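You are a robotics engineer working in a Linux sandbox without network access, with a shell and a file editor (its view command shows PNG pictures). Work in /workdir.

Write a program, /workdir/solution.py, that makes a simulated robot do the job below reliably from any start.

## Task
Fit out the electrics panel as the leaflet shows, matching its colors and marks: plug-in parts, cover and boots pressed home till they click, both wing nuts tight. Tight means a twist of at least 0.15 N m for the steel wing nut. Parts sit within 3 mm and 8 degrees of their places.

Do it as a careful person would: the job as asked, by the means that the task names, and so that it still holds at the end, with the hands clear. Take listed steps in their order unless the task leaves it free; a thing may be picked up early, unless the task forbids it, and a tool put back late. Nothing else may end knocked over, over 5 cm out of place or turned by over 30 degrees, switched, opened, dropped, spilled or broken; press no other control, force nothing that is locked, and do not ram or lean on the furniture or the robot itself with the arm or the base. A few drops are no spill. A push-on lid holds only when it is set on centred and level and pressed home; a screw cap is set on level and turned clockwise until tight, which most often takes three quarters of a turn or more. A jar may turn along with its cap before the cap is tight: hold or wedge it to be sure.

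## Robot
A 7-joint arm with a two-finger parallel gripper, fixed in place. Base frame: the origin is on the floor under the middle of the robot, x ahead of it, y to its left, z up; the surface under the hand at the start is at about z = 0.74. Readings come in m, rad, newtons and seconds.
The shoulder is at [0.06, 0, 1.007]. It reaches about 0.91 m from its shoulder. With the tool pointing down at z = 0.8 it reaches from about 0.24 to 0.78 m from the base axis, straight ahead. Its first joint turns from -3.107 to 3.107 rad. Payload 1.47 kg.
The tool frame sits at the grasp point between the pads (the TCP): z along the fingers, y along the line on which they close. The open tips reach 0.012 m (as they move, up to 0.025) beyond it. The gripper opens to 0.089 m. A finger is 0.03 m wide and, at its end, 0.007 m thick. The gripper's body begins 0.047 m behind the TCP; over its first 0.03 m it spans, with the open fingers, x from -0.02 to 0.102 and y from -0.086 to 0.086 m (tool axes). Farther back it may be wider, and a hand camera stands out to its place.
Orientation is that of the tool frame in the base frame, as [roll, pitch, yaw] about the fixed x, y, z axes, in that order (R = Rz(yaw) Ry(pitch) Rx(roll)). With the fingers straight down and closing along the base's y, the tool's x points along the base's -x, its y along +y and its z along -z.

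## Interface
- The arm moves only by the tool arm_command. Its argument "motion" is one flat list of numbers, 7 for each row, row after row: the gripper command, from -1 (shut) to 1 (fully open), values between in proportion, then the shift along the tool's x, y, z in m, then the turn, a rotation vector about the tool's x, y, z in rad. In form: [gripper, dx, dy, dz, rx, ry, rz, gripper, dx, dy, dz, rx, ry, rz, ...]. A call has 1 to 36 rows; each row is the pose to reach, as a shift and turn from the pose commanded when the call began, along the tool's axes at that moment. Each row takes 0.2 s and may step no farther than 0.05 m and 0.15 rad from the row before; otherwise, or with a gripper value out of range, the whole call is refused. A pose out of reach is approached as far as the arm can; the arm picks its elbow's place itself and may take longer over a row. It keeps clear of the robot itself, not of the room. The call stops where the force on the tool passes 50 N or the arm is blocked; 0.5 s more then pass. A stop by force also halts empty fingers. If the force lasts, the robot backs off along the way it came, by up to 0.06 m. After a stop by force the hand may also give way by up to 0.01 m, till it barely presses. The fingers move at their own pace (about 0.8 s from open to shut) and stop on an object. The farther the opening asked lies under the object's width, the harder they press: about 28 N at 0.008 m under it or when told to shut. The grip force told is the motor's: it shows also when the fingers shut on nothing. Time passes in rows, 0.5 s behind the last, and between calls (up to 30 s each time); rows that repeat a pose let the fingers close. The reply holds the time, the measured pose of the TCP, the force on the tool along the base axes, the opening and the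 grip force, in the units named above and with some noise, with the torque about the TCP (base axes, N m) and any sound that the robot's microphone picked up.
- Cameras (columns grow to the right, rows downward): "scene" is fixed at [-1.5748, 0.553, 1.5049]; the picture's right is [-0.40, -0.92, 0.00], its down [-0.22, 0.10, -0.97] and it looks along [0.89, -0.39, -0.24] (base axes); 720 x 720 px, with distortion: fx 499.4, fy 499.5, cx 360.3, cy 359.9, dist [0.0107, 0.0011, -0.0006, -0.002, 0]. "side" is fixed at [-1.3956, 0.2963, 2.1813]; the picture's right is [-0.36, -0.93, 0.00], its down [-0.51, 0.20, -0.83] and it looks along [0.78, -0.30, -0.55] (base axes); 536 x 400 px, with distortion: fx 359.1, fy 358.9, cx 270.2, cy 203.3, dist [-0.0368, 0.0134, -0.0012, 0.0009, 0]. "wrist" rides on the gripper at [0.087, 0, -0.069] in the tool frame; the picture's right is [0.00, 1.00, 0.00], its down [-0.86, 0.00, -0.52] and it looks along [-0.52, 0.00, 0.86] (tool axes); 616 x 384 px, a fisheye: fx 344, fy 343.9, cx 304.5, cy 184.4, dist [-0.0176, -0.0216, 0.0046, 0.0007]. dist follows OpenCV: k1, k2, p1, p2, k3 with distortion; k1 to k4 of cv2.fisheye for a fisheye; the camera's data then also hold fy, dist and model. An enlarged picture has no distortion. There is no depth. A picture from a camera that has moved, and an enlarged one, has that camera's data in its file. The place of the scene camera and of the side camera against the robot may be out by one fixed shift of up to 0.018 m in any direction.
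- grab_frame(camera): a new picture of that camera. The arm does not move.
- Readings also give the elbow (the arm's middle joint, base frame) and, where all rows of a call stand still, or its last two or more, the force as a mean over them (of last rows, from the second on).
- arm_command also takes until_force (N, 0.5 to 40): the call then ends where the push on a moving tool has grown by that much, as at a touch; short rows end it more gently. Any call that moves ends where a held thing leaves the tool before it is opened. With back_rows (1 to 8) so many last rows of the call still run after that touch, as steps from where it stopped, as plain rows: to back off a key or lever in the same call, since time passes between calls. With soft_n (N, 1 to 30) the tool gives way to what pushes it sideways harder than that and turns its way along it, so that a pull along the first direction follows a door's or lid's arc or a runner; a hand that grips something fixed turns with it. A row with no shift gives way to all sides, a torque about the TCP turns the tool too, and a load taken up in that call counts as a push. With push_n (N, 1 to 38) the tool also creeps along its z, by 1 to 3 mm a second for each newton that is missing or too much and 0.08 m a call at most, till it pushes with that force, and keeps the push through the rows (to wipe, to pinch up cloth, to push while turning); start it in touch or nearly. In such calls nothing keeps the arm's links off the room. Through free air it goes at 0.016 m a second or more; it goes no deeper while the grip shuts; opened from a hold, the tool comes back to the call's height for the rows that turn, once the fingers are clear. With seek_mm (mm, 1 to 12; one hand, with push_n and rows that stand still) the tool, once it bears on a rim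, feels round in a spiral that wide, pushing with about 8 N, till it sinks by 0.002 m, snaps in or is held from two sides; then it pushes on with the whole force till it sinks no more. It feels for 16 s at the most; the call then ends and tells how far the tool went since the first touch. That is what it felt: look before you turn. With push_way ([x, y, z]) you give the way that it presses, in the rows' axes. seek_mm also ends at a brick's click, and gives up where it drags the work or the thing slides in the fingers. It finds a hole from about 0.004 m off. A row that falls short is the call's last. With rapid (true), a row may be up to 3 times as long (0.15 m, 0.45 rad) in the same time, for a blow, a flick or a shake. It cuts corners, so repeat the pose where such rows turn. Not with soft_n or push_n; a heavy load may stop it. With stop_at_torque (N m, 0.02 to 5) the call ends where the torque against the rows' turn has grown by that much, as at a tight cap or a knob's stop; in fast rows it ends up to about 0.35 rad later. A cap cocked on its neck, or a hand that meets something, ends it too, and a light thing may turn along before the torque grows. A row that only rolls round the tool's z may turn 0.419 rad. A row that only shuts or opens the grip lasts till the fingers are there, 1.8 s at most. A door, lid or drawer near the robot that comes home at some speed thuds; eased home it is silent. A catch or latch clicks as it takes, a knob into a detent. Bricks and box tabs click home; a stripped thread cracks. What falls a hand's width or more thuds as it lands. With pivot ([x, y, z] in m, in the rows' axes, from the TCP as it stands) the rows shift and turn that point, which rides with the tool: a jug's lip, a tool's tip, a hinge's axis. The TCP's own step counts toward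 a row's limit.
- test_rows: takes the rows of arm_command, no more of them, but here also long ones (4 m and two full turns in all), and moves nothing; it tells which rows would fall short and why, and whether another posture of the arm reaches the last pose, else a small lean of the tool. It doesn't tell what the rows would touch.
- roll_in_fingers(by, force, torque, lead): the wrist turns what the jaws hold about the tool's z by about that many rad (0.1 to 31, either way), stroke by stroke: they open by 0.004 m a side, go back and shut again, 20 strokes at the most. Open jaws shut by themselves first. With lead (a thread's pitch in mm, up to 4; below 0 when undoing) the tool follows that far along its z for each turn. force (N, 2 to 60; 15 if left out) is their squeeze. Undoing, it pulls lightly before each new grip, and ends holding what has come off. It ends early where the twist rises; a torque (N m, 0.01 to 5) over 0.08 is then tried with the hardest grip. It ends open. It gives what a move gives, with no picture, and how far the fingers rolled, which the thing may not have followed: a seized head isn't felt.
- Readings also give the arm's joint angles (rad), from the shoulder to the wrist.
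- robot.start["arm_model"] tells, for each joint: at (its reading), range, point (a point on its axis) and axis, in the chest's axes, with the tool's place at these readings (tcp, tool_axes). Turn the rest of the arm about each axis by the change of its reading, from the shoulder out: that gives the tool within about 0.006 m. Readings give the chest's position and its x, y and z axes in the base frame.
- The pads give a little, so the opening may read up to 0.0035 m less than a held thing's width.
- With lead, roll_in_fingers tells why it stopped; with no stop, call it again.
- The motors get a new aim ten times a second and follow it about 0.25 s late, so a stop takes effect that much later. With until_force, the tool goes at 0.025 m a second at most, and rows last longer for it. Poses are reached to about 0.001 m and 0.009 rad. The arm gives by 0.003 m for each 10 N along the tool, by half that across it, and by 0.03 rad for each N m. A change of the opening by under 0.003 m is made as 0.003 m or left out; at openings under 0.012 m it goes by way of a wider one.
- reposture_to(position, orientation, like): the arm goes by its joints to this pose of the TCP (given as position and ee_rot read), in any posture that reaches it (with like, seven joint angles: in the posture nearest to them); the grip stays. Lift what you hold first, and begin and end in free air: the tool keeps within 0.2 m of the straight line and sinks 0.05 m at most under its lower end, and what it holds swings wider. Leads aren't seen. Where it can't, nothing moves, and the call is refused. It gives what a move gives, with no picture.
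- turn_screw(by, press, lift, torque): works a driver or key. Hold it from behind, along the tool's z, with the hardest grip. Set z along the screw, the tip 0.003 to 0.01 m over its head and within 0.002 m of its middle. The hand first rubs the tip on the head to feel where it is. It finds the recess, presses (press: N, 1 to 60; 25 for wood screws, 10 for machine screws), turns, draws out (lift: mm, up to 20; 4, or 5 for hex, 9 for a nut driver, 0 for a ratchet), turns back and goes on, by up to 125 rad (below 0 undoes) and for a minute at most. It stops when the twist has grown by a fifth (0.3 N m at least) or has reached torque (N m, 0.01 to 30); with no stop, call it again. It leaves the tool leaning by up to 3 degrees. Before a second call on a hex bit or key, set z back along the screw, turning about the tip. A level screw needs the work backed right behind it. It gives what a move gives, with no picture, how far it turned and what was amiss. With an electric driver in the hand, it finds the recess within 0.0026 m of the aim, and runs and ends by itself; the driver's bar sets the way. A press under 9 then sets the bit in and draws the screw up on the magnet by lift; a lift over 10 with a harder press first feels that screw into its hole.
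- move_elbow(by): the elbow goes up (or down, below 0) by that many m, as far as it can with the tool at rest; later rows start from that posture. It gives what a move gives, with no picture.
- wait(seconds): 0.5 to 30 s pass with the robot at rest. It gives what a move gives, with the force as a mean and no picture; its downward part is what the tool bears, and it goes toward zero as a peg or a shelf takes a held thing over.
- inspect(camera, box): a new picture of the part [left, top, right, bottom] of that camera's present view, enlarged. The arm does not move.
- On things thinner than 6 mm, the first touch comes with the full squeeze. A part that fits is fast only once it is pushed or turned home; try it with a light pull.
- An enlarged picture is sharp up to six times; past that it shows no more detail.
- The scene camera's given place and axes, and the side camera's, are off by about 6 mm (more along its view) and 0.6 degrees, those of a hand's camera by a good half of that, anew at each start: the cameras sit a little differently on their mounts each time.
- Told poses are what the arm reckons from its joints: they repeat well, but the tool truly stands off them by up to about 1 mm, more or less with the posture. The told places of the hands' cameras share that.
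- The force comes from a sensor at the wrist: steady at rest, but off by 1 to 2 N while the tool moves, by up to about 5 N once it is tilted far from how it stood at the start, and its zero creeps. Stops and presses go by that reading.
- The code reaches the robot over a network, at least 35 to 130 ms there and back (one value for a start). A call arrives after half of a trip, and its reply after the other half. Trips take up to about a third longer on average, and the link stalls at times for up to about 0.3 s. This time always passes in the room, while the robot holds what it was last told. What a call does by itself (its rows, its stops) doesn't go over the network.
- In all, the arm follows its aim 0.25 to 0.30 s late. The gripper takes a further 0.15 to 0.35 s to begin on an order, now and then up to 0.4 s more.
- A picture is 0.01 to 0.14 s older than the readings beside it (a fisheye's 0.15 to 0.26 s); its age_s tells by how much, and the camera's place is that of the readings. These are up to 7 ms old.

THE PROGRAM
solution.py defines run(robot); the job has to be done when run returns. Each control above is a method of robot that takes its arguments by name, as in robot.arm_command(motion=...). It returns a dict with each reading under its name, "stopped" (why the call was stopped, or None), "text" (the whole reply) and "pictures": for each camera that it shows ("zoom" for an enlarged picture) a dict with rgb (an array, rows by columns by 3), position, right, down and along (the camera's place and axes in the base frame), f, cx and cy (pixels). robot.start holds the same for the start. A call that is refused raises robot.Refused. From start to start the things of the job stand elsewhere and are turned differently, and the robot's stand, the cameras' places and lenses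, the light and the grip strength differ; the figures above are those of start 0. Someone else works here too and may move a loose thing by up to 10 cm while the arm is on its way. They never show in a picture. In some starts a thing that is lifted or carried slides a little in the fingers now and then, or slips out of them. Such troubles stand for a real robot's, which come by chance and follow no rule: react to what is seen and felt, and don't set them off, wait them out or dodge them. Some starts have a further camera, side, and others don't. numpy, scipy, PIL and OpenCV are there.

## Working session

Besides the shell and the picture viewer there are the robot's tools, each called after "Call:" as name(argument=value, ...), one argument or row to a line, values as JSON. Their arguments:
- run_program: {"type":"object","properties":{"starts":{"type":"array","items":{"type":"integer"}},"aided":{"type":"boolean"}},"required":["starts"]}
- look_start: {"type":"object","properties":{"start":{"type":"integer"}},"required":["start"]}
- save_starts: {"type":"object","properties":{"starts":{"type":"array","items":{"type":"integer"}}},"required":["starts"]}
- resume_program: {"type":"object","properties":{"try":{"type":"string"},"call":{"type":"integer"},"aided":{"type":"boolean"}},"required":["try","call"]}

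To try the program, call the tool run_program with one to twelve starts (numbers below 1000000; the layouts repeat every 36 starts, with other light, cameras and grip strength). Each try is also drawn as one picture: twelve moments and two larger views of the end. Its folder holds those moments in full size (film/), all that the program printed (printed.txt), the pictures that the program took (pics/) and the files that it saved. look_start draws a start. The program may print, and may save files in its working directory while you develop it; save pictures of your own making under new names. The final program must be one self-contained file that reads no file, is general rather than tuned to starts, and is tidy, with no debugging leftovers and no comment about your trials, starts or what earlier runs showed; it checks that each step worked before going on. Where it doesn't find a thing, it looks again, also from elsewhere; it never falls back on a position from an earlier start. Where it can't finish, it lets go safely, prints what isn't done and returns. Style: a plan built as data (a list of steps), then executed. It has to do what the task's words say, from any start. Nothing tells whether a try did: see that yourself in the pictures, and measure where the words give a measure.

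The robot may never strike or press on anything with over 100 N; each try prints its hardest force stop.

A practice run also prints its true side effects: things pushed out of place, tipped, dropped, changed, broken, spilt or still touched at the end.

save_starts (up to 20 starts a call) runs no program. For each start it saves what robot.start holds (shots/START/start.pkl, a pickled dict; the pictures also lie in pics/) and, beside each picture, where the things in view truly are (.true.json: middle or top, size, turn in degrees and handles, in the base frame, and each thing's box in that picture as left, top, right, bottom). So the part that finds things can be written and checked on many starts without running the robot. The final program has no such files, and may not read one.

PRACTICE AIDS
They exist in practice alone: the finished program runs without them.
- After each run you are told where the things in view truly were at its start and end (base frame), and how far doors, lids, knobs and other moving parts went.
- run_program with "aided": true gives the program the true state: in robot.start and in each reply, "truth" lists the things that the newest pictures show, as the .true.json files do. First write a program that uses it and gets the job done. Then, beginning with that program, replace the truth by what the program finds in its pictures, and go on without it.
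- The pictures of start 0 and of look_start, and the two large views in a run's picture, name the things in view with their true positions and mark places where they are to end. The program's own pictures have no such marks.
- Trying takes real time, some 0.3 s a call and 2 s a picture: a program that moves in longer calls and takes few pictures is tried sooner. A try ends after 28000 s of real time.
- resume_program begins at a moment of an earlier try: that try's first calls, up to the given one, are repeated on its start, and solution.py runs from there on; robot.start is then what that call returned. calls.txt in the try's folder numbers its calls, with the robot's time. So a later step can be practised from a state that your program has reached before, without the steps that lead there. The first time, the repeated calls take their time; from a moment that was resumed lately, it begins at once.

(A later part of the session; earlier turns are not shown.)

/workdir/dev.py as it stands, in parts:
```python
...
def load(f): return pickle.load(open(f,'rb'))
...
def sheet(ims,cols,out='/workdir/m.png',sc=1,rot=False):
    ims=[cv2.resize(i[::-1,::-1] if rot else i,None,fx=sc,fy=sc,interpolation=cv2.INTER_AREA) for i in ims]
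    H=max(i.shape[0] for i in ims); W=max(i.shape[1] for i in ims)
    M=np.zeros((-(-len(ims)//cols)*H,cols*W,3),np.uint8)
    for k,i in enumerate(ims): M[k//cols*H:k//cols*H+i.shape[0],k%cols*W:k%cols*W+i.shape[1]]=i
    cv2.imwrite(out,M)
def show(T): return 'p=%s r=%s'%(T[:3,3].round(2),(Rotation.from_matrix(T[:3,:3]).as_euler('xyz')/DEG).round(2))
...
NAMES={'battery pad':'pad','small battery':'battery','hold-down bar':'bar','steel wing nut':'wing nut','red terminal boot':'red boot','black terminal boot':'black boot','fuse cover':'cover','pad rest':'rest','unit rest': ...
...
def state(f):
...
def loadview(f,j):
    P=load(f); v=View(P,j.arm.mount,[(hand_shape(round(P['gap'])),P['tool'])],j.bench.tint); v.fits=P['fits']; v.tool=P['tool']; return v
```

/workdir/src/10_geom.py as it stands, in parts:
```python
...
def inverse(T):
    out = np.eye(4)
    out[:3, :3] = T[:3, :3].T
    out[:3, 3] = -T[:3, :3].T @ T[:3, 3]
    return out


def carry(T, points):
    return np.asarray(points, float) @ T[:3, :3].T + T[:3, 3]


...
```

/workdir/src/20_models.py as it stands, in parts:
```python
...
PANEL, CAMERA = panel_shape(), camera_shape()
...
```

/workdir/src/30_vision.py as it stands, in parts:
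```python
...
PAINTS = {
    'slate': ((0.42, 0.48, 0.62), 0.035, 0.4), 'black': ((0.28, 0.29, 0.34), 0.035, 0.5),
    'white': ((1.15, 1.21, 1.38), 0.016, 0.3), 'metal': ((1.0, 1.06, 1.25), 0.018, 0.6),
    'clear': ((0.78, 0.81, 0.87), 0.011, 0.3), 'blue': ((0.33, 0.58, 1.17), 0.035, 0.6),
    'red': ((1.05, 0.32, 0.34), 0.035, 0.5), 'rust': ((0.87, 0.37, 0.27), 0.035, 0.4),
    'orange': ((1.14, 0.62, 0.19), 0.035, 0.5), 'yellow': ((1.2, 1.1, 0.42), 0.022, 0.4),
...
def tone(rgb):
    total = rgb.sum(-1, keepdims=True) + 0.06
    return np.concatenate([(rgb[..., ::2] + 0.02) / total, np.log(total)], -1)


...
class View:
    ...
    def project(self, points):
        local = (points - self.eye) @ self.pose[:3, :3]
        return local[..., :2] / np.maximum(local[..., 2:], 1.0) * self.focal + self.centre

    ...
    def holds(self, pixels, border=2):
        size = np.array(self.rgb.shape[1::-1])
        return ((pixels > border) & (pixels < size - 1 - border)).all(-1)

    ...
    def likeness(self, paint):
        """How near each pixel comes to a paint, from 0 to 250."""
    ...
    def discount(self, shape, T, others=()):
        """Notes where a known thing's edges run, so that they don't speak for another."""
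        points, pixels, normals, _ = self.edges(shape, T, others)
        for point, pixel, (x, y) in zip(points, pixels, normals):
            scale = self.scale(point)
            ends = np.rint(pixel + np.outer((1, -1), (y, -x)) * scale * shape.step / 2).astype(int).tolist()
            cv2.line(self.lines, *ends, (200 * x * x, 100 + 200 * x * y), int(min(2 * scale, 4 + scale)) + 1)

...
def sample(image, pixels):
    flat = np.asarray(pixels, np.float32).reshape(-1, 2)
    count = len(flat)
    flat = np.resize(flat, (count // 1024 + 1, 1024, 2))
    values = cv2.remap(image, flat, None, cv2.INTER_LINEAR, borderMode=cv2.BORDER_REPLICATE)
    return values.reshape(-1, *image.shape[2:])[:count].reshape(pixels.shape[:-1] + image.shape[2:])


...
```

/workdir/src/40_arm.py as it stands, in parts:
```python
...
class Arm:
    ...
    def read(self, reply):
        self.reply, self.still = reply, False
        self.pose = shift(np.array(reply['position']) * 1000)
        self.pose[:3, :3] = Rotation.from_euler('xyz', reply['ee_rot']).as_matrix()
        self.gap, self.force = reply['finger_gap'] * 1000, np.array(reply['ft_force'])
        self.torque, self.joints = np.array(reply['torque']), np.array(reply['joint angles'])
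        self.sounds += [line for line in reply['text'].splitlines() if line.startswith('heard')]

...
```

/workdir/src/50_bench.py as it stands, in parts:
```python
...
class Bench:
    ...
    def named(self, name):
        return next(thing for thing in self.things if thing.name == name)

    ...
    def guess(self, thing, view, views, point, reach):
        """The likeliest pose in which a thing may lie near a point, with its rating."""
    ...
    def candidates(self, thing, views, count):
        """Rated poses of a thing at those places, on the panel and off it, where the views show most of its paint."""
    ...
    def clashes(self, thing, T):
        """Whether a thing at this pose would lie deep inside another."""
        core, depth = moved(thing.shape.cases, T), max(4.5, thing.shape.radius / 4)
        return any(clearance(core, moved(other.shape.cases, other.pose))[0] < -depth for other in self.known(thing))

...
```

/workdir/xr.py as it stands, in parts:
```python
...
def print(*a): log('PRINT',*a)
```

Call:
run_program(
  starts=[45,46,47,48,49,50,51,52,53],
  aided=true,
)

```text
start 45: the program ran to its end; ended at 62 s after 52 calls; force stops 0; side effects: none; picture: runs/045_start45/film.png
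truly, at the start (base frame, m): battery pad middle [0.501, 0.456, 0.758], turned -97.0 degrees; small battery middle [0.474, 0.231, 0.786], turned -75.0 degrees; hold-down bar middle [0.493, 0.391, 0.758], turned -97.0 degrees; steel wing nut middle [0.263, 0.142, 0.746], turned 33.0 degrees; red terminal boot middle [0.598, 0.167, 0.747], turned -125.0 degrees; steel wing nut middle [0.322, 0.24, 0.746], turned 179.0 degrees; black terminal boot middle [0.363, 0.425, 0.747], turned 83.0 degrees; beige fuse middle [0.503, -0.322, 0.743], turned 83.0 degrees; red fuse middle [0.549, -0.393, 0.743], turned 80.0 degrees; blue fuse middle [0.377, -0.198, 0.743], turned 110.0 degrees; yellow fuse middle [0.254, 0.032, 0.743], turned -129.0 degrees; white fuse middle [0.639, -0.31, 0.743], turned -140.0 degrees; green fuse middle [0.357, -0.33, 0.743], turned -139.0 degrees; relay middle [0.418, -0.299, 0.754], turned -115.0 degrees; relay middle [0.361, -0.444, 0.754], turned -35.0 degrees; relay middle [0.255, -0.108, 0.754], turned -165.0 degrees
truly, at the end (base frame, m): battery pad middle [0.501, 0.456, 0.758], turned -97.0 degrees; small battery middle [0.474, 0.231, 0.786], turned -75.0 degrees; hold-down bar middle [0.493, 0.391, 0.758], turned -97.0 degrees; steel wing nut middle [0.263, 0.142, 0.746], turned 33.0 degrees; red terminal boot middle [0.598, 0.167, 0.747], turned -125.0 degrees; steel wing nut middle [0.322, 0.24, 0.746], turned 179.0 degrees; black terminal boot middle [0.363, 0.425, 0.747], turned 83.0 degrees; beige fuse middle [0.503, -0.322, 0.743], turned 83.0 degrees; red fuse middle [0.549, -0.393, 0.743], turned 80.0 degrees; yellow fuse middle [0.254, 0.032, 0.743], turned -129.0 degrees; white fuse middle [0.639, -0.31, 0.743], turned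 -140.0 degrees; relay middle [0.418, -0.299, 0.754], turned -115.0 degrees; relay middle [0.361, -0.444, 0.754], turned -35.0 degrees; relay middle [0.255, -0.108, 0.754], turned -165.0 degrees; flasher middle [0.43, -0.393, 0.755], turned -6.0 degrees; ignition unit middle [0.569, -0.279, 0.754], turned -178.0 degrees

start 46: the program ran to its end; ended at 60 s after 52 calls; force stops 0; side effects: none; picture: runs/045_start46/film.png
truly, at the start (base frame, m): battery pad middle [0.13, 0.611, 0.758], turned -47.0 degrees; small battery middle [0.362, 0.599, 0.786], turned 124.0 degrees; hold-down bar middle [0.175, 0.563, 0.758], turned -47.0 degrees; steel wing nut middle [0.16, 0.396, 0.746], turned 161.0 degrees; red terminal boot middle [0.253, 0.76, 0.747], turned 53.0 degrees; steel wing nut middle [0.273, 0.37, 0.746], turned 143.0 degrees; black terminal boot middle [0.208, 0.414, 0.747], turned -45.0 degrees; beige fuse middle [0.339, 0.317, 0.745], turned -150.0 degrees; red fuse middle [0.419, 0.144, 0.743], turned -69.0 degrees; blue fuse middle [0.614, 0.131, 0.743], turned -156.0 degrees; yellow fuse middle [0.412, 0.199, 0.743], turned 40.0 degrees; white fuse middle [0.454, 0.066, 0.743], turned -126.0 degrees; green fuse middle [0.534, -0.008, 0.743], turned 167.0 degrees; relay middle [0.65, 0.342, 0.754], turned -56.0 degrees; relay middle [0.773, 0.255, 0.754], turned -18.0 degrees; relay middle [0.615, -0.072, 0.754], turned -49.0 degrees
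truly, at the end (base frame, m): battery pad middle [0.13, 0.611, 0.758], turned -47.0 degrees; small battery middle [0.362, 0.599, 0.786], turned 124.0 degrees; hold-down bar middle [0.175, 0.563, 0.758], turned -47.0 degrees; steel wing nut middle [0.16, 0.396, 0.746], turned 161.0 degrees; red terminal boot middle [0.253, 0.76, 0.747], turned 53.0 degrees; steel wing nut middle [0.273, 0.37, 0.746], turned 143.0 degrees; black terminal boot middle [0.208, 0.414, 0.747], turned -45.0 degrees; beige fuse middle [0.339, 0.317, 0.745], turned -150.0 degrees; red fuse middle [0.419, 0.144, 0.743], turned -69.0 degrees; blue fuse middle [0.614, 0.131, 0.743], turned -156.0 degrees; yellow fuse middle [0.412, 0.199, 0.743], turned 40.0 degrees; relay middle [0.65, 0.342, 0.754], turned -56.0 degrees; relay middle [0.773, 0.255, 0.754], turned -18.0 degrees; relay middle [0.615, -0.072, 0.754], turned -49.0 degrees; flasher middle [0.671, 0.111, 0.755], turned -177.0 degrees; ignition unit middle [0.565, 0.319, 0.76], turned -45.0 degrees

start 47: the program ran to its end; ended at 61 s after 52 calls; force stops 0; side effects: none; picture: runs/045_start47/film.png
truly, at the start (base frame, m): battery pad middle [0.247, 0.679, 0.758], turned -34.0 degrees; small battery middle [0.42, 0.601, 0.786], turned 135.0 degrees; hold-down bar middle [0.302, 0.643, 0.758], turned -34.0 degrees; steel wing nut middle [0.208, 0.418, 0.746], turned -95.0 degrees; red terminal boot middle [0.411, 0.173, 0.747], turned 152.0 degrees; steel wing nut middle [0.38, 0.335, 0.746], turned 153.0 degrees; black terminal boot middle [0.173, 0.544, 0.747], turned -72.0 degrees; beige fuse middle [0.455, 0.199, 0.743], turned -152.0 degrees; yellow fuse middle [0.882, 0.193, 0.743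], turned 116.0 degrees; white fuse middle [0.543, 0.047, 0.743], turned 88.0 degrees; green fuse middle [0.414, 0.229, 0.743], turned 61.0 degrees; relay middle [0.773, 0.133, 0.754], turned 63.0 degrees; relay middle [0.854, 0.273, 0.754], turned -150.0 degrees; relay middle [0.536, 0.165, 0.754], turned 66.0 degrees; flasher middle [0.611, 0.146, 0.755], turned -108.0 degrees; ignition unit middle [0.721, 0.059, 0.754], turned 26.0 degrees
truly, at the end (base frame, m): battery pad middle [0.247, 0.679, 0.758], turned -34.0 degrees; small battery middle [0.42, 0.601, 0.786], turned 135.0 degrees; hold-down bar middle [0.302, 0.643, 0.758], turned -34.0 degrees; steel wing nut middle [0.208, 0.418, 0.746], turned -95.0 degrees; red terminal boot middle [0.411, 0.173, 0.747], turned 152.0 degrees; steel wing nut middle [0.38, 0.335, 0.746], turned 153.0 degrees; black terminal boot middle [0.173, 0.544, 0.747], turned -72.0 degrees; beige fuse middle [0.455, 0.199, 0.743], turned -152.0 degrees; red fuse middle [0.781, 0.246, 0.743], turned -179.0 degrees; blue fuse middle [0.574, 0.332, 0.749], turned -132.0 degrees; yellow fuse middle [0.882, 0.193, 0.743], turned 116.0 degrees; white fuse middle [0.543, 0.047, 0.743], turned 88.0 degrees; green fuse middle [0.414, 0.229, 0.743], turned 61.0 degrees; relay middle [0.773, 0.133, 0.754], turned 63.0 degrees; relay middle [0.854, 0.273, 0.754], turned -150.0 degrees; relay middle [0.536, 0.165, 0.754], turned 66.0 degrees

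start 48: the program ran to its end; ended at 62 s after 52 calls; force stops 0; side effects: none; picture: runs/045_start48/film.png
truly, at the start (base frame, m): battery pad middle [0.142, 0.802, 0.758], turned -59.0 degrees; small battery middle [-0.042, 0.654, 0.786], turned -124.0 degrees; hold-down bar middle [0.176, 0.746, 0.758], turned -59.0 degrees; steel wing nut middle [0.11, 0.452, 0.746], turned -10.0 degrees; red terminal boot middle [0.166, 0.546, 0.747], turned 28.0 degrees; steel wing nut middle [0.373, 0.594, 0.746], turned -168.0 degrees; beige fuse middle [0.305, 0.433, 0.749], turned -127.0 degrees; red fuse middle [0.586, 0.115, 0.743], turned -136.0 degrees; blue fuse middle [0.597, 0.206, 0.743], turned 51.0 degrees; yellow fuse middle [0.342, 0.24, 0.743], turned 152.0 degrees; white fuse middle [0.625, 0.236, 0.743], turned -178.0 degrees; green fuse middle [0.683, 0.229, 0.743], turned 34.0 degrees; relay middle [0.228, 0.38, 0.754], turned -32.0 degrees; relay middle [0.48, 0.256, 0.754], turned -87.0 degrees; relay middle [0.377, 0.149, 0.754], turned 135.0 degrees; flasher middle [0.541, 0.165, 0.755], turned 146.0 degrees
truly, at the end (base frame, m): battery pad middle [0.142, 0.802, 0.758], turned -59.0 degrees; small battery middle [-0.042, 0.654, 0.786], turned -124.0 degrees; hold-down bar middle [0.176, 0.746, 0.758], turned -59.0 degrees; steel wing nut middle [0.11, 0.452, 0.746], turned -10.0 degrees; red terminal boot middle [0.166, 0.546, 0.747], turned 28.0 degrees; steel wing nut middle [0.373, 0.594, 0.746], turned -168.0 degrees; black terminal boot middle [0.099, 0.624, 0.747], turned 127.0 degrees; beige fuse middle [0.305, 0.433, 0.749], turned -127.0 degrees; blue fuse middle [0.597, 0.206, 0.743], turned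 51.0 degrees; white fuse middle [0.625, 0.236, 0.743], turned -178.0 degrees; green fuse middle [0.683, 0.229, 0.743], turned 34.0 degrees; relay middle [0.228, 0.38, 0.754], turned -32.0 degrees; relay middle [0.48, 0.256, 0.754], turned -87.0 degrees; relay middle [0.377, 0.149, 0.754], turned 135.0 degrees; flasher middle [0.541, 0.165, 0.755], turned 146.0 degrees; ignition unit middle [0.576, 0.392, 0.754], turned 133.0 degrees

start 49: the program ran to its end; ended at 67 s after 53 calls; force stops 0; side effects: none; picture: runs/045_start49/film.png
truly, at the start (base frame, m): battery pad middle [0.12, 0.623, 0.758], turned -47.0 degrees; small battery middle [0.212, 0.439, 0.786], turned 56.0 degrees; hold-down bar middle [0.165, 0.575, 0.758], turned -47.0 degrees; steel wing nut middle [0.129, 0.389, 0.746], turned 156.0 degrees; red terminal boot middle [0.269, 0.227, 0.747], turned 134.0 degrees; steel wing nut middle [0.312, 0.624, 0.746], turned -59.0 degrees; black terminal boot middle [0.159, 0.322, 0.747], turned 58.0 degrees; beige fuse middle [0.538, 0.254, 0.749], turned -156.0 degrees; red fuse middle [0.58, 0.054, 0.743], turned 165.0 degrees; blue fuse middle [0.346, 0.188, 0.743], turned 28.0 degrees; yellow fuse middle [0.338, 0.128, 0.743], turned -172.0 degrees; white fuse middle [0.479, 0.105, 0.743], turned 42.0 degrees; green fuse middle [0.693, 0.354, 0.743], turned 134.0 degrees; relay middle [0.707, -0.035, 0.754], turned -17.0 degrees; relay middle [0.548, 0.131, 0.754], turned 40.0 degrees; relay middle [0.657, -0.14, 0.754], turned 175.0 degrees
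truly, at the end (base frame, m): battery pad middle [0.12, 0.623, 0.758], turned -47.0 degrees; small battery middle [0.212, 0.439, 0.786], turned 56.0 degrees; hold-down bar middle [0.165, 0.575, 0.758], turned -47.0 degrees; steel wing nut middle [0.129, 0.389, 0.746], turned 156.0 degrees; red terminal boot middle [0.269, 0.227, 0.747], turned 134.0 degrees; steel wing nut middle [0.312, 0.624, 0.746], turned -59.0 degrees; black terminal boot middle [0.159, 0.322, 0.747], turned 58.0 degrees; beige fuse middle [0.538, 0.254, 0.749], turned -156.0 degrees; red fuse middle [0.58, 0.054, 0.743], turned 165.0 degrees; blue fuse middle [0.346, 0.188, 0.743], turned 28.0 degrees; white fuse middle [0.479, 0.105, 0.743], turned 42.0 degrees; green fuse middle [0.693, 0.354, 0.743], turned 134.0 degrees; relay middle [0.707, -0.035, 0.754], turned -17.0 degrees; relay middle [0.548, 0.131, 0.754], turned 40.0 degrees; relay middle [0.657, -0.14, 0.754], turned 175.0 degrees; flasher middle [0.412, 0.144, 0.755], turned -127.0 degrees

start 50: the program ran to its end; ended at 66 s after 52 calls; force stops 0; side effects: none; picture: runs/045_start50/film.png
truly, at the start (base frame, m): battery pad middle [0.024, 0.786, 0.758], turned -36.0 degrees; small battery middle [0.091, 0.578, 0.786], turned -105.0 degrees; hold-down bar middle [0.077, 0.747, 0.758], turned -36.0 degrees; steel wing nut middle [-0.131, 0.689, 0.746], turned -173.0 degrees; red terminal boot middle [0.328, 0.617, 0.747], turned 6.0 degrees; steel wing nut middle [0.055, 0.474, 0.746], turned 40.0 degrees; black terminal boot middle [-0.059, 0.534, 0.747], turned 55.0 degrees; beige fuse middle [0.43, 0.363, 0.743], turned -65.0 degrees; blue fuse middle [0.378, 0.229, 0.743], turned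 177.0 degrees; yellow fuse middle [0.396, 0.317, 0.743], turned -159.0 degrees; white fuse middle [0.226, 0.382, 0.749], turned -41.0 degrees; relay middle [0.487, 0.201, 0.754], turned -73.0 degrees; relay middle [0.569, 0.27, 0.754], turned 135.0 degrees; relay middle [0.421, 0.188, 0.754], turned 39.0 degrees; flasher middle [0.702, 0.227, 0.755], turned 109.0 degrees; ignition unit middle [0.234, 0.267, 0.754], turned 135.0 degrees
truly, at the end (base frame, m): battery pad middle [0.024, 0.786, 0.758], turned -36.0 degrees; small battery middle [0.091, 0.578, 0.786], turned -105.0 degrees; hold-down bar middle [0.077, 0.747, 0.758], turned -36.0 degrees; steel wing nut middle [-0.131, 0.689, 0.746], turned -173.0 degrees; red terminal boot middle [0.328, 0.617, 0.747], turned 6.0 degrees; steel wing nut middle [0.055, 0.474, 0.746], turned 40.0 degrees; black terminal boot middle [-0.059, 0.534, 0.747], turned 55.0 degrees; beige fuse middle [0.43, 0.363, 0.743], turned -65.0 degrees; red fuse middle [0.432, 0.444, 0.749], turned 72.0 degrees; yellow fuse middle [0.396, 0.317, 0.743], turned -159.0 degrees; relay middle [0.487, 0.201, 0.754], turned -73.0 degrees; relay middle [0.569, 0.27, 0.754], turned 135.0 degrees; relay middle [0.421, 0.188, 0.754], turned 39.0 degrees; flasher middle [0.702, 0.227, 0.755], turned 109.0 degrees; ignition unit middle [0.234, 0.267, 0.754], turned 135.0 degrees; fuse cover middle [0.557, 0.402, 0.752], turned -71.0 degrees

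start 51: the program ran to its end; ended at 68 s after 52 calls; force stops 0; side effects: none; picture: runs/045_start51/film.png
truly, at the start (base frame, m): battery pad middle [0.114, 0.625, 0.758], turned -43.0 degrees; small battery middle [0.24, 0.479, 0.786], turned 166.0 degrees; hold-down bar middle [0.163, 0.58, 0.758], turned -43.0 degrees; steel wing nut middle [0.119, 0.376, 0.746], turned 53.0 degrees; red terminal boot middle [0.27, 0.227, 0.747], turned -160.0 degrees; steel wing nut middle [0.175, 0.33, 0.746], turned -38.0 degrees; black terminal boot middle [0.367, 0.549, 0.747], turned -37.0 degrees; beige fuse middle [0.488, 0.134, 0.743], turned -28.0 degrees; red fuse middle [0.449, 0.322, 0.749], turned -179.0 degrees; blue fuse middle [0.317, 0.214, 0.743], turned 130.0 degrees; yellow fuse middle [0.664, 0.248, 0.743], turned 147.0 degrees; white fuse middle [0.43, 0.007, 0.743], turned 10.0 degrees; green fuse middle [0.371, 0.071, 0.743], turned -127.0 degrees; relay middle [0.535, 0.399, 0.754], turned -130.0 degrees; relay middle [0.615, 0.267, 0.754], turned 127.0 degrees; relay middle [0.745, 0.143, 0.754], turned -140.0 degrees
truly, at the end (base frame, m): battery pad middle [0.114, 0.625, 0.758], turned -43.0 degrees; small battery middle [0.24, 0.479, 0.786], turned 166.0 degrees; hold-down bar middle [0.163, 0.58, 0.758], turned -43.0 degrees; steel wing nut middle [0.119, 0.376, 0.746], turned 53.0 degrees; red terminal boot middle [0.27, 0.227, 0.747], turned -160.0 degrees; steel wing nut middle [0.175, 0.33, 0.746], turned -38.0 degrees; black terminal boot middle [0.367, 0.549, 0.747], turned -37.0 degrees; beige fuse middle [0.488, 0.134, 0.743], turned -28.0 degrees; red fuse middle [0.449, 0.322, 0.749], turned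 -179.0 degrees; blue fuse middle [0.317, 0.214, 0.743], turned 130.0 degrees; yellow fuse middle [0.664, 0.248, 0.743], turned 147.0 degrees; relay middle [0.535, 0.399, 0.754], turned -130.0 degrees; relay middle [0.615, 0.267, 0.754], turned 127.0 degrees; relay middle [0.745, 0.143, 0.754], turned -140.0 degrees; flasher middle [0.756, -0.05, 0.755], turned -37.0 degrees; ignition unit middle [0.711, 0.063, 0.754], turned 7.0 degrees

start 52: the program ran to its end; ended at 67 s after 53 calls; force stops 0; side effects: none; picture: runs/045_start52/film.png
truly, at the start (base frame, m): battery pad middle [0.1, 0.708, 0.758], turned -39.0 degrees; small battery middle [0.197, 0.563, 0.786], turned 83.0 degrees; hold-down bar middle [0.151, 0.667, 0.758], turned -39.0 degrees; steel wing nut middle [0.121, 0.399, 0.746], turned 131.0 degrees; red terminal boot middle [0.157, 0.461, 0.747], turned -75.0 degrees; steel wing nut middle [0.15, 0.321, 0.746], turned 112.0 degrees; black terminal boot middle [0.171, 0.358, 0.747], turned -60.0 degrees; beige fuse middle [0.274, 0.477, 0.749], turned -32.0 degrees; red fuse middle [0.293, 0.362, 0.749], turned -131.0 degrees; blue fuse middle [0.551, 0.261, 0.743], turned -70.0 degrees; yellow fuse middle [0.282, 0.31, 0.749], turned -123.0 degrees; white fuse middle [0.298, 0.236, 0.743], turned 149.0 degrees; green fuse middle [0.706, -0.01, 0.743], turned -77.0 degrees; relay middle [0.202, 0.289, 0.754], turned -157.0 degrees; relay middle [0.403, 0.048, 0.754], turned 73.0 degrees; relay middle [0.598, 0.057, 0.754], turned 28.0 degrees
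truly, at the end (base frame, m): battery pad middle [0.1, 0.708, 0.758], turned -39.0 degrees; small battery middle [0.197, 0.563, 0.786], turned 83.0 degrees; hold-down bar middle [0.151, 0.667, 0.758], turned -39.0 degrees; steel wing nut middle [0.121, 0.399, 0.746], turned 131.0 degrees; red terminal boot middle [0.157, 0.461, 0.747], turned -75.0 degrees; steel wing nut middle [0.15, 0.321, 0.746], turned 112.0 degrees; black terminal boot middle [0.171, 0.358, 0.747], turned -60.0 degrees; beige fuse middle [0.274, 0.477, 0.749], turned -32.0 degrees; red fuse middle [0.293, 0.362, 0.749], turned -131.0 degrees; blue fuse middle [0.551, 0.261, 0.743], turned -70.0 degrees; yellow fuse middle [0.282, 0.31, 0.749], turned -123.0 degrees; green fuse middle [0.706, -0.01, 0.743], turned -77.0 degrees; relay middle [0.202, 0.289, 0.754], turned -157.0 degrees; relay middle [0.403, 0.048, 0.754], turned 73.0 degrees; relay middle [0.598, 0.057, 0.754], turned 28.0 degrees; flasher middle [0.636, 0.229, 0.755], turned 1.0 degrees

start 53: the program ran to its end; ended at 62 s after 52 calls; force stops 0; side effects: none; picture: runs/045_start53/film.png
truly, at the start (base frame, m): battery pad middle [0.235, 0.683, 0.758], turned -8.0 degrees; small battery middle [0.064, 0.754, 0.786], turned 137.0 degrees; hold-down bar middle [0.3, 0.674, 0.758], turned -8.0 degrees; steel wing nut middle [0.402, 0.608, 0.746], turned -85.0 degrees; red terminal boot middle [0.302, 0.312, 0.747], turned 36.0 degrees; steel wing nut middle [0.017, 0.596, 0.746], turned -153.0 degrees; black terminal boot middle [0.446, 0.532, 0.747], turned -104.0 degrees; beige fuse middle [0.384, 0.391, 0.749], turned -105.0 degrees; red fuse middle [0.546, 0.177, 0.743], turned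 49.0 degrees; blue fuse middle [0.682, 0.009, 0.743], turned -117.0 degrees; yellow fuse middle [0.345, 0.262, 0.743], turned -161.0 degrees; white fuse middle [0.393, 0.225, 0.743], turned -56.0 degrees; green fuse middle [0.576, 0.118, 0.743], turned -177.0 degrees; relay middle [0.585, 0.257, 0.754], turned -50.0 degrees; relay middle [0.667, 0.328, 0.754], turned -140.0 degrees; relay middle [0.358, 0.184, 0.754], turned -72.0 degrees
truly, at the end (base frame, m): battery pad middle [0.235, 0.683, 0.758], turned -8.0 degrees; small battery middle [0.064, 0.754, 0.786], turned 137.0 degrees; hold-down bar middle [0.3, 0.674, 0.758], turned -8.0 degrees; steel wing nut middle [0.402, 0.608, 0.746], turned -85.0 degrees; red terminal boot middle [0.302, 0.312, 0.747], turned 36.0 degrees; steel wing nut middle [0.017, 0.596, 0.746], turned -153.0 degrees; black terminal boot middle [0.446, 0.532, 0.747], turned -104.0 degrees; beige fuse middle [0.384, 0.391, 0.749], turned -105.0 degrees; red fuse middle [0.546, 0.177, 0.743], turned 49.0 degrees; blue fuse middle [0.682, 0.009, 0.743], turned -117.0 degrees; yellow fuse middle [0.345, 0.262, 0.743], turned -161.0 degrees; white fuse middle [0.393, 0.225, 0.743], turned -56.0 degrees; green fuse middle [0.576, 0.118, 0.743], turned -177.0 degrees; relay middle [0.585, 0.257, 0.754], turned -50.0 degrees; relay middle [0.667, 0.328, 0.754], turned -140.0 degrees; relay middle [0.358, 0.184, 0.754], turned -72.0 degrees
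```

```bash
cd /workdir; cat sv.py; python3 sv.py 045 2>&1 | tail -40; cat t29.py; cat dev.py | head -80
```

```text
# survey check: sv.py RUN
import sys,glob,re
for d in sorted(glob.glob('/workdir/runs/%s_*'%sys.argv[1])):
    L=open(d+'/log.txt').read().split('\n'); out=[]
    for l in L:
        m=re.match(r'    ([a-z ]+) p\[.*TRUE\[(.*)\] tilt(\d+)',l)
        if m:
            e=[float(x) for x in m[2].split()]; r=[float(x) for x in re.search(r'r\[(.*?)\]',l)[1].split()]
            import numpy as np; tilt=np.degrees(np.arccos(np.cos(np.radians(r[0]))*np.cos(np.radians(r[1]))))
            if np.hypot(*e[:2])>(5 if m[1]=='flasher' else 3.5) or abs(e[2])>4.5 or abs(tilt-float(m[3]))>12: out.append('%s%s t%.0f/%s'%(m[1],e,tilt,m[3]))
        elif re.match(r'    [a-z]',l) and not re.match(r'    (mount|panel|leaflet|rest)',l) and 'p[' in l and 'TRUE' not in l: out.append('?'+l.split('p[')[0].strip())
        if 'MISSING' in l or 'PRINT' in l or 'REFUSED' in l or 'Error' in l: out.append(l.strip()[:150])
        if 'prepared' in l: t=l.split('prepared')[1]
    print(d[-7:],t,out)
start45  t 62 real 144 cpu 32 MB 327 ['?rack', '?ignition unit', '?cover', '?flasher', '?cradle', 'relay[-4.7, -2.3, -1.9] t2/90']
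start46  t 60 real 165 cpu 33 MB 325 ['?rack', '?ignition unit', '?cover', '?flasher', '?cradle', 'beige fuse[1.2, 0.0, 1.5] t91/106']
start47  t 61 real 163 cpu 33 MB 323 ['?rack', '?cover', '?cradle']
start48  t 62 real 171 cpu 33 MB 328 ['?rack', '?ignition unit', '?cover', 'flasher[5.4, -3.9, -6.1] t3/91', '?cradle', 'wing nut[4.8, 283.3, -9.2] t0/90']
start49  t 67 real 177 cpu 34 MB 325 ['?rack', '?ignition unit', '?cover', '?flasher', '?cradle', 'beige fuse[121.2, 56.6, -8.3] t91/90']
start50  t 66 real 177 cpu 34 MB 326 ['?rack', 'bar[5.0, 6.1, -0.6] t0/0', '?cover', '?cradle', 'relay[7.4, 4.0, -3.5] t5/90', 'red fuse[2.8, 80.8, 6.9] t91/90', 'beige fuse[156.2, 23.0, -13.2] t93/90']
start51  t 68 real 177 cpu 33 MB 326 ['?rack', 'bar[-3.1, -4.2, 0.5] t0/0', '?ignition unit', '?cover', '?flasher', '?cradle']
start52  t 67 real 179 cpu 34 MB 325 ['?rack', '?ignition unit', '?cover', '?flasher', '?cradle']
start53  t 62 real 176 cpu 34 MB 323 ['?rack', '?ignition unit', '?cover', '?flasher', '?cradle', 'green fuse[3.5, -1.1, -0.5] t93/90', 'red fuse[78.7, -288.6, -12.3] t177/90']
exec(open('dev.py').read())
def why(f,name):
    j=state(f); b,p=j.bench,j.planner
    for t in b.things:
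        if t.name!=name or t.pose is None: continue
        print(name,show(t.pose),'r',np.hypot(t.pose[0,3]-60,t.pose[1,3]).round(),'hdg',(heading(t.pose[:3,3]-(60,0,0))/DEG).round())
        s,=p.spots(t,[t.pose])
        for i,g in enumerate(s.grips):
            if s.effort[i]==np.inf or not len(g.shifts[0]): continue
            c=s.tightness(i)+g.shifts[1]; T=t.pose@g.base
            o=c.argmin(); G=T@shift(g.shifts[0][o])
            if c[o]<np.inf or abs(g.turn)<0.4: print('  w%.0f turn %4.0f eff %.1f tight %.1f'%(g.width,g.turn/DEG,s.effort[i],c[o]),'cam',(heading(T[:3,0])/DEG).round(),j.arm.chain.solve(G) is not None,s.reaches(i,o),end=';')
        print()
why('runs/043_start0/state565.pkl','yellow fuse'); why('runs/043_start0/state1012.pkl','bar'); why('runs/043_start9/state1289.pkl','yellow fuse');why('runs/043_start9/state2206.pkl','wing nut');why('runs/043_start9/state2118.pkl','bar')
import glob,pickle,sys,time
for _f in sorted(glob.glob('/workdir/src/[0-9]*.py')): exec(compile(open(_f).read(),_f,'exec'))
np.set_printoptions(precision=2,suppress=True,linewidth=160)
def load(f): return pickle.load(open(f,'rb'))
def overlay(v,items,others=(),gain=1):
    im=np.ascontiguousarray((255*(v.rgb/255)**(1/gain)).astype(np.uint8)[:,:,::-1])
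    for shape,T in items:
        p,px,n,o=v.edges(shape,T,others)
        for q,k in zip(px,o): cv2.circle(im,tuple(np.round(q*8).astype(int)),9,(255,0,255) if k else (0,255,0),-1,cv2.LINE_AA,3)
    return im
def sheet(ims,cols,out='/workdir/m.png',sc=1,rot=False):
    ims=[cv2.resize(i[::-1,::-1] if rot else i,None,fx=sc,fy=sc,interpolation=cv2.INTER_AREA) for i in ims]
    H=max(i.shape[0] for i in ims); W=max(i.shape[1] for i in ims)
    M=np.zeros((-(-len(ims)//cols)*H,cols*W,3),np.uint8)
    for k,i in enumerate(ims): M[k//cols*H:k//cols*H+i.shape[0],k%cols*W:k%cols*W+i.shape[1]]=i
    cv2.imwrite(out,M)
def show(T): return 'p=%s r=%s'%(T[:3,3].round(2),(Rotation.from_matrix(T[:3,:3]).as_euler('xyz')/DEG).round(2))
def refine_dims(build,D,free,groups,reaches=(3,2,1,0.6,0.4,0.3,0.3),slack=(1,1,1,.5,.5,.5),others=()):
    """groups: list of [views,T]; returns dims"""
    D=dict(D); nd=len(free); ng=len(groups)
    drift=np.zeros(nd+6*ng)
    prior=np.diag(np.r_[[1/2.**2]*nd,np.tile(1/(np.array(slack)*[1,1,1,DEG,DEG,DEG])**2,ng)])
    for reach in reaches:
        S=build(**D); Sp=[build(**{**D,k:D[k]+1e-4}) for k in free]; B=[]
        for g,(views,T) in enumerate(groups):
            mid=carry(T,S.middle)
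            for v in views:
                p,r,o,w=match_edges(v,S,T,reach,others)
                if not len(p): continue
                J=np.zeros((len(p),nd+6*ng))
                for k,s in enumerate(Sp):
                    q=v.edges(s,T,others)[0]
                    if len(q)==len(p): J[:,k]=((q-p)*r).sum(1)/1e-4
                J[:,nd+6*g:nd+6*g+6]=np.hstack([r,np.cross(p-mid,r)]); B.append((J,o,w))
        J,o,w=joined(B); st=robust_step(J,o,w,reach,prior,drift); drift+=st
        for k,n in enumerate(free): D[n]+=st[k]
        for g in range(ng):
            s=st[nd+6*g:nd+6*g+6]; T=groups[g][1]; mid=carry(T,S.middle); groups[g][1]=shift(mid+s[:3])@spin(s[3:])@shift(-mid)@T
    print({k:round(float(D[k]),2) for k in free},'rms %.3f'%np.sqrt(np.average(np.minimum((o-J@st)**2,.09),weights=w)))
    return D
NAMES={'battery pad':'pad','small battery':'battery','hold-down bar':'bar','steel wing nut':'wing nut','red terminal boot':'red boot','black terminal boot':'black boot','fuse cover':'cover','pad rest':'rest','unit rest':'cradle','fuse strip':'rack'}
ALL=['pad','rack','battery','bar','ignition unit','rest','cover','flasher','cradle']+['relay']*3+['red boot','black boot']+[c+' fuse' for c in('green','red','yellow','beige','blue','white')]+['wing nut']*2
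def survey(run):
    D=load(run+'/survey.pkl'); st=int(run.split('start')[1])%36
    a=Arm(type('R',(),dict(start=load(f'/workdir/shots/{st}/start.pkl')))); b=Bench(a); b.panel.pose=D['panel']; a.mount=D['mount']
    V=[View(P,D['mount'],[(hand_shape(round(P['gap'])),P['tool'])]) for P in D['log']]
    b.tint=np.median([v.tint for v in V[7:17]],0); b.tints=[v.tint for v in V]
    for v in V: v.tint=b.tint
    from tr import truth
    tr={}
    for t in D['truth']+truth(st): tr[(NAMES.get(t['name'],t['name']),tuple(t['centre']))]=t
    return D,b,V,tr
def state(f):
    S=load(f); S['start']['pictures']['wrist']['rgb']=np.zeros((384,616,3),np.uint8)
    j=Job(type('R',(),dict(start=S['start']))); a,b=j.arm,j.bench; a.mount,a.opening,b.tint=S['mount'],S['opening'],S['tint']
    b.things=[]
    for n,T,fx in S['things']:
        t=Thing(n,T); t.fixed=fx; b.things.append(t)
    for t,f in zip(b.things,S.get('handled',())): t.handled=f
    b.panel=b.things[0]; k,j.hands.seating,j.hands.width=S['hands']; j.hands.load=None if k is None else b.things[k]
    return j
def loadview(f,j):
    P=load(f); v=View(P,j.arm.mount,[(hand_shape(round(P['gap'])),P['tool'])],j.bench.tint); v.fits=P['fits']; v.tool=P['tool']; return v
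```

```bash
cd /workdir; cat > t30.py <<'E'
exec(open('dev.py').read())
import os
def crop(run,name,centre):
    f=sorted(glob.glob(run+'/state*.pkl'))[-1]; j=state(f); out=[]
    for vf in sorted(glob.glob(run+'/v*.pkl'))[-10:]:
        v=loadview(vf,j); px=v.project(np.array(centre))
        if v.holds(px,25):
            x,y=px.astype(int); c=v.rgb[max(y-45,0):y+45,max(x-45,0):x+45,::-1]
            out.append(cv2.resize(c,None,fx=3,fy=3,interpolation=cv2.INTER_CUBIC))
    print(run,name,carry(inverse(j.bench.panel.pose),centre),len(out),[carry(inverse(j.bench.panel.pose),t.pose[:3,3]) for t in j.bench.things if t.name==name])
    return out[:2]+[np.zeros((5,5,3),np.uint8)]*(2-len(out))
ims=crop('runs/045_start49','beige fuse',(538,254,749))+crop('runs/045_start50','red fuse',(432,444,749))+crop('runs/045_start50','beige fuse',(430,363,743))+crop('runs/045_start53','red fuse',(546,177,743))+crop('runs/045_start48','wing nut',(110,452,746))+crop('runs/045_start48','wing nut',(373,594,746))+crop('runs/044_start41','red fuse',(651,235,749))+crop('runs/045_start46','beige fuse',(339,317,745))
sheet(ims,4,rot=True)
E
python3 t30.py
```

```text
runs/045_start49 beige fuse [  39.62 -117.69    7.67] 2 [array([-83.23, -72.42,  16.47])]
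runs/045_start50 red fuse [ 100.02 -108.55    8.87] 2 [array([  40.21, -166.65,    2.04])]
runs/045_start50 beige fuse [  41.55 -164.65    2.86] 3 [array([-82.77, -70.22,  16.03])]
runs/045_start53 red fuse [ -57.34 -229.01    2.71] 1 [array([90.94, 30.9 , 18.19])]
runs/045_start48 wing nut [-171.86  175.26    5.79] 1 [array([ -89.53, -107.43,    6.  ]), array([-165.62,  179.71,    7.06])]
runs/045_start48 wing nut [114.4   89.3    5.68] 2 [array([ -89.53, -107.43,    6.  ]), array([-165.62,  179.71,    7.06])]
runs/044_start41 red fuse [  55.98 -161.18    8.54] 3 [array([21.82, 24.01, 17.96])]
runs/045_start46 beige fuse [-106.3    16.06    4.49] 1 [array([-104.39,   16.1 ,    3.07])]
```

View /workdir/m.png

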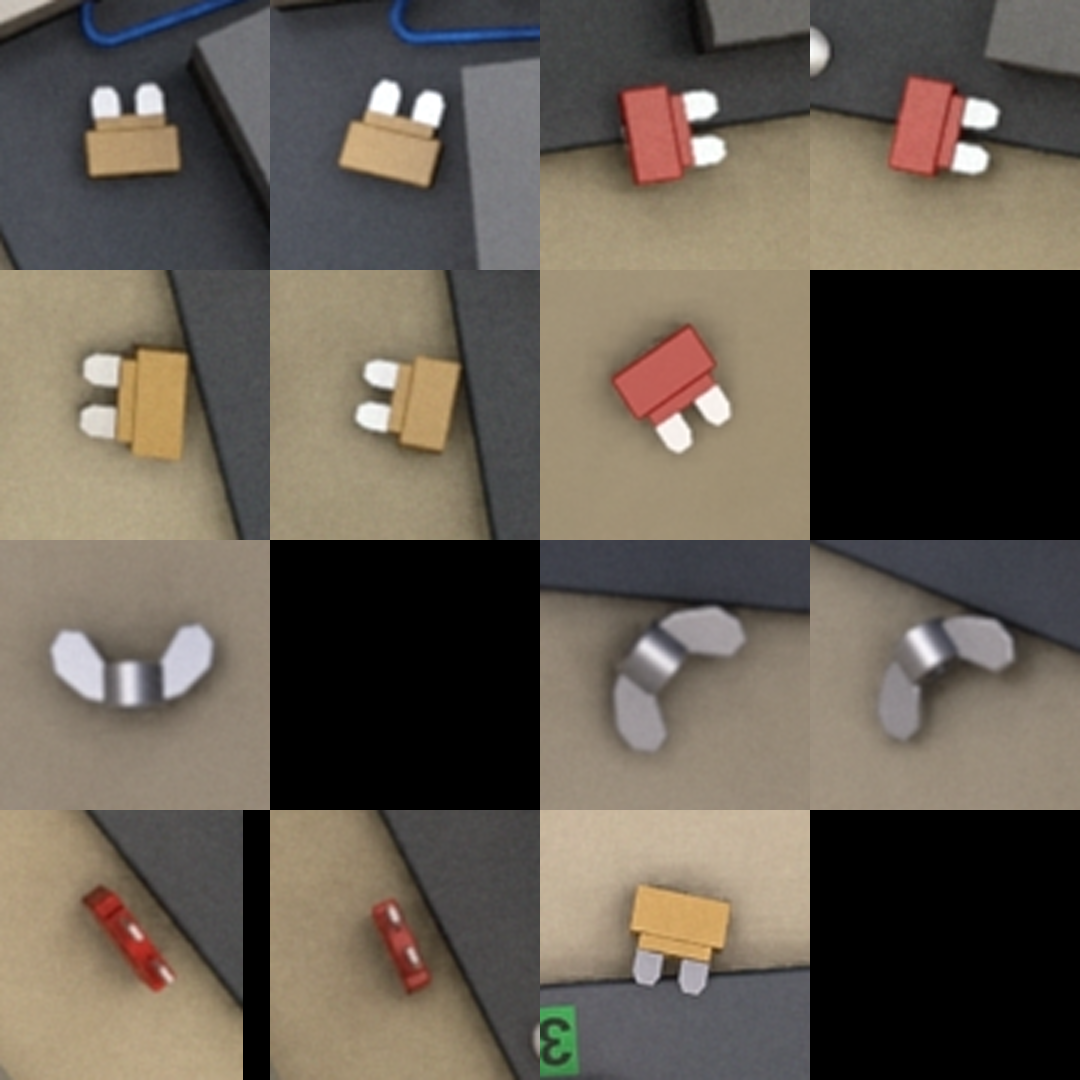

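```bash
cd /workdir; cat > t31.py <<'E'
exec(open('dev.py').read())
def setup(run):
    f=sorted(glob.glob(run+'/state*.pkl'))[-1]; j=state(f); S=load(f)
    V=[loadview(vf,j) for vf in sorted(glob.glob(run+'/v*.pkl'))[-10:]]
    for v in V: v.discount(PANEL,j.bench.panel.pose)
    tr={}
    for t in S['truth'].values(): tr[NAMES.get(t['name'],t['name']),tuple(np.round(t['centre'],2))]=t
    return j,V,[(n,np.array(t['centre'])*1000,t) for (n,_),t in tr.items()]
if __name__=='__main__':
  C=collections.defaultdict(list)
  for run in sorted(glob.glob('runs/04[45]_*')):
    j,V,tr=setup(run); row=[]
    for n,c,t in tr:
        if n.endswith('fuse') and abs(t['tilt']-90)<20:
            v=min(V,key=lambda v:np.abs(v.project(c)-308).max()); b=j.bench; th=b.named(n)
            # body centre: brightest-saturation patch near centre
            m,T=b.guess(th,v,V,c,6)
            px=v.project(carry(T,[(x,0,7.5) for x in(-5,0,5)])+(0,0,2.5)); col=sample(v.rgb,px).mean(0)/v.tint
            C[n].append(np.r_[col,tone(col),m,sample(v.likeness(th.kind.paint),px).mean(),int(run[-2:])])
  for n in C:
    print(n,'paint',tone(np.array(PAINTS[n.split()[0]][0])),PAINTS[n.split()[0]][1:]); A=np.array(C[n]); np.set_printoptions(precision=3)
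    print(A[np.argsort(A[:,7])[:4]]); print(' mean',A.mean(0),'\n sd',A.std(0))
E
python3 t31.py
```

```text
beige fuse paint [0.4  0.26 1.05] (0.012, 0.35)
[[  1.216   1.124   1.      0.364   0.3     1.224   0.552  91.333  51.   ]
 [  1.176   1.075   0.942   0.368   0.296   1.18    0.598 109.333  45.   ]
 [  1.197   1.091   0.95    0.369   0.294   1.193   0.539 121.     40.   ]
 [  1.233   1.129   0.97    0.369   0.292   1.222   0.703 124.333  48.   ]]
 mean [  1.15    1.028   0.844   0.38    0.28    1.123   0.622 175.167  44.5  ] 
 sd [ 0.061  0.068  0.1    0.011  0.015  0.072  0.053 47.37   5.188]
red fuse paint [0.605 0.203 0.571] (0.035, 0.5)
[[ 1.184  0.693  0.782  0.443  0.295  1.     0.427 42.333 50.   ]
 [ 1.452  0.798  0.906  0.458  0.288  1.168  0.466 42.667 53.   ]
 [ 1.181  0.671  0.763  0.449  0.293  0.984  0.562 45.    48.   ]
 [ 1.191  0.651  0.727  0.461  0.284  0.967  0.516 53.333 52.   ]]
 mean [ 1.18   0.568  0.641  0.494  0.268  0.888  0.556 93.863 44.706] 
 sd [ 0.085  0.11   0.128  0.042  0.024  0.123  0.073 52.982  5.267]
blue fuse paint [0.164 0.556 0.761] (0.035, 0.6)
[[  0.689   0.921   1.547   0.22    0.487   1.169   0.5    94.     40.   ]
 [  0.677   0.916   1.545   0.218   0.489   1.162   0.537 103.     50.   ]
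 [  0.451   0.605   1.031   0.219   0.49    0.764   0.553 113.     47.   ]
 [  0.624   0.859   1.474   0.213   0.495   1.104   0.597 113.333  43.   ]]
 mean [  0.544   0.81    1.444   0.197   0.513   1.046   0.613 157.074  44.5  ] 
 sd [ 0.084  0.074  0.111  0.018  0.02   0.091  0.049 42.449  5.188]
yellow fuse paint [0.439 0.158 1.022] (0.022, 0.4)
[[  1.291   1.261   0.78    0.386   0.236   1.221   0.569  86.667  40.   ]
 [  1.271   1.207   0.69    0.4     0.22    1.172   0.596 122.667  52.   ]
 [  1.227   1.158   0.672   0.4     0.222   1.137   0.686 125.667  38.   ]
 [  1.314   1.239   0.698   0.403   0.217   1.197   0.621 130.667  39.   ]]
 mean [  1.264   1.184   0.541   0.423   0.182   1.112   0.62  182.944  44.5  ] 
 sd [ 0.063  0.066  0.139  0.021  0.035  0.082  0.04  47.376  5.188]
white fuse paint [0.308 0.368 1.335] (0.016, 0.3)
[[  1.437   1.538   1.778   0.303   0.374   1.571   0.64  172.333  53.   ]
 [  1.319   1.42    1.637   0.302   0.373   1.49    0.602 193.     46.   ]
 [  1.249   1.299   1.438   0.314   0.36    1.398   0.719 206.     51.   ]
 [  1.345   1.429   1.64    0.305   0.371   1.498   0.629 213.667  38.   ]]
 mean [  1.28    1.361   1.552   0.306   0.369   1.447   0.675 220.852  44.5  ] 
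 sd [ 0.055  0.062  0.082  0.003  0.004  0.045  0.044 16.231  5.188]
green fuse paint [0.204 0.304 0.647] (0.04, 0.5)
[[  0.684   1.157   0.902   0.251   0.329   1.031   0.664 118.333  45.   ]
 [  0.694   1.283   0.962   0.238   0.327   1.098   0.551 130.     53.   ]
 [  0.572   1.017   0.754   0.246   0.322   0.876   0.634 153.333  40.   ]
 [  0.248   0.802   0.405   0.177   0.281   0.416   0.636 178.     49.   ]]
 mean [  0.448   0.998   0.671   0.212   0.316   0.766   0.653 198.167  44.5  ] 
 sd [ 0.116  0.101  0.13   0.022  0.014  0.153  0.051 35.114  5.188]
```

```bash
cd /workdir; cat > t32.py <<'E'
exec(open('t31.py').read().split("if __name__")[0])
for run,name in (('045_start49','beige fuse'),('045_start50','beige fuse'),('045_start50','red fuse'),('045_start53','red fuse'),('044_start41','red fuse'),('045_start48','wing nut')):
    j,V,tr=setup('runs/'+run); b=j.bench; th=b.named(name); P=inverse(b.panel.pose)
    for t in b.things:
        if t.name==name: t.pose=None
    print(run,name)
    for n,c,t in tr:
        if n==name:
            v=min(V,key=lambda v:np.abs(v.project(c)-308).max()); m,T=b.guess(th,v,V,c,6); print('  true',carry(P,c),'guess %.2f'%m,show(P@T),b.clashes(th,T))
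    print('  ',[(round(m,2),carry(P,T[:3,3]).round().tolist()) for m,T in b.candidates(th,V,5)])
E
python3 t32.py
```

```text
045_start49 beige fuse
  true [  39.62 -117.69    7.67] guess 0.64 p=[  36.82 -117.09    7.87] r=[90.34 -0.35 67.96] False
   [(np.float64(0.35), [-83.0, -72.0, 16.0]), (np.float64(0.28), [37.0, -119.0, 16.0]), (np.float64(0.1), [105.0, 115.0, 13.0]), (np.float64(0.27), [66.0, 453.0, 7.0]), (np.float64(0.17), [-61.0, 466.0, 17.0]), (np.float64(0.15), [90.0, 398.0, 14.0]), (np.float64(0.12), [123.0, -38.0, 9.0]), (np.float64(0.11), [103.0, -15.0, 12.0])]
045_start50 beige fuse
  true [  41.55 -164.65    2.86] guess 0.61 p=[  40.19 -166.66    2.05] r=[ 90.75   0.4  160.48] True
   [(np.float64(0.36), [-83.0, -70.0, 16.0]), (np.float64(0.12), [101.0, 35.0, 10.0]), (np.float64(0.15), [101.0, 100.0, 10.0]), (np.float64(0.26), [106.0, 446.0, 5.0]), (np.float64(0.13), [-17.0, 437.0, 12.0]), (np.float64(0.14), [-16.0, 374.0, 5.0]), (np.float64(0.19), [139.0, 403.0, 15.0]), (np.float64(0.18), [130.0, -436.0, 10.0])]
045_start50 red fuse
  true [ 100.02 -108.55    8.87] guess 0.43 p=[  99.51 -105.18    4.26] r=[88.82  0.42 -0.37] False
   [(np.float64(0.33), [-83.0, -28.0, 16.0]), (np.float64(0.26), [51.0, 49.0, 18.0]), (np.float64(0.2), [103.0, -108.0, 18.0]), (np.float64(0.34), [23.0, 25.0, 18.0]), (np.float64(0.27), [91.0, 30.0, 19.0]), (np.float64(0.19), [136.0, 378.0, 13.0]), (np.float64(0.1), [132.0, 451.0, 5.0]), (np.float64(0.11), [-27.0, 438.0, 15.0]), (np.float64(0.52), [-16.0, 352.0, 15.0]), (np.float64(0.38), [40.0, -167.0, 2.0])]
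045_start53 red fuse
  true [ -57.34 -229.01    2.71] guess 0.47 p=[ -54.7  -226.46    3.23] r=[ 93.6   -0.89 -85.34] False
   [(np.float64(0.31), [-82.0, -28.0, 16.0]), (np.float64(0.21), [51.0, 48.0, 18.0]), (np.float64(0.25), [25.0, 25.0, 19.0]), (np.float64(0.27), [91.0, 31.0, 18.0]), (np.float64(0.21), [69.0, 32.0, 15.0]), (np.float64(0.22), [-60.0, -228.0, 12.0]), (np.float64(0.57), [169.0, 345.0, 16.0]), (np.float64(0.13), [129.0, 419.0, 13.0]), (np.float64(0.11), [10.0, 334.0, 6.0]), (np.float64(0.09), [35.0, 261.0, 3.0])]
044_start41 red fuse
  true [  55.98 -161.18    8.54] guess 0.19 p=[  56.6  -162.61   13.27] r=[177.27  -0.88  17.03] False
   [(np.float64(0.24), [-84.0, -34.0, 15.0]), (np.float64(0.26), [40.0, 50.0, 18.0]), (np.float64(0.27), [22.0, 24.0, 18.0]), (np.float64(0.25), [88.0, 31.0, 18.0]), (np.float64(0.18), [-83.0, -70.0, 17.0]), (np.float64(0.24), [58.0, -162.0, 10.0]), (np.float64(0.13), [-22.0, 251.0, 12.0]), (np.float64(0.08), [-174.0, 246.0, 5.0]), (np.float64(0.11), [-26.0, 337.0, 4.0]), (np.float64(0.1), [-177.0, 331.0, 5.0])]
045_start48 wing nut
  true [-171.86  175.26    5.79] guess 0.65 p=[-165.61  179.68    7.07] r=[ 90.19  -0.13 -55.09] False
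  true [114.4   89.3    5.68] guess 0.57 p=[108.9   81.42   5.91] r=[ 89.28  -3.95 145.3 ] False
   [(np.float64(0.2), [-58.0, -3.0, 33.0]), (np.float64(0.3), [-90.0, -107.0, 6.0]), (np.float64(0.17), [70.0, -19.0, 26.0]), (np.float64(0.16), [-75.0, -36.0, 26.0]), (np.float64(0.1), [86.0, -85.0, 33.0]), (np.float64(0.65), [-166.0, 180.0, 7.0]), (np.float64(0.18), [-62.0, -346.0, 6.0]), (np.float64(0.15), [-226.0, -237.0, 6.0]), (np.float64(0.15), [-227.0, -294.0, 6.0]), (np.float64(0.11), [-224.0, -109.0, 6.0])]
```

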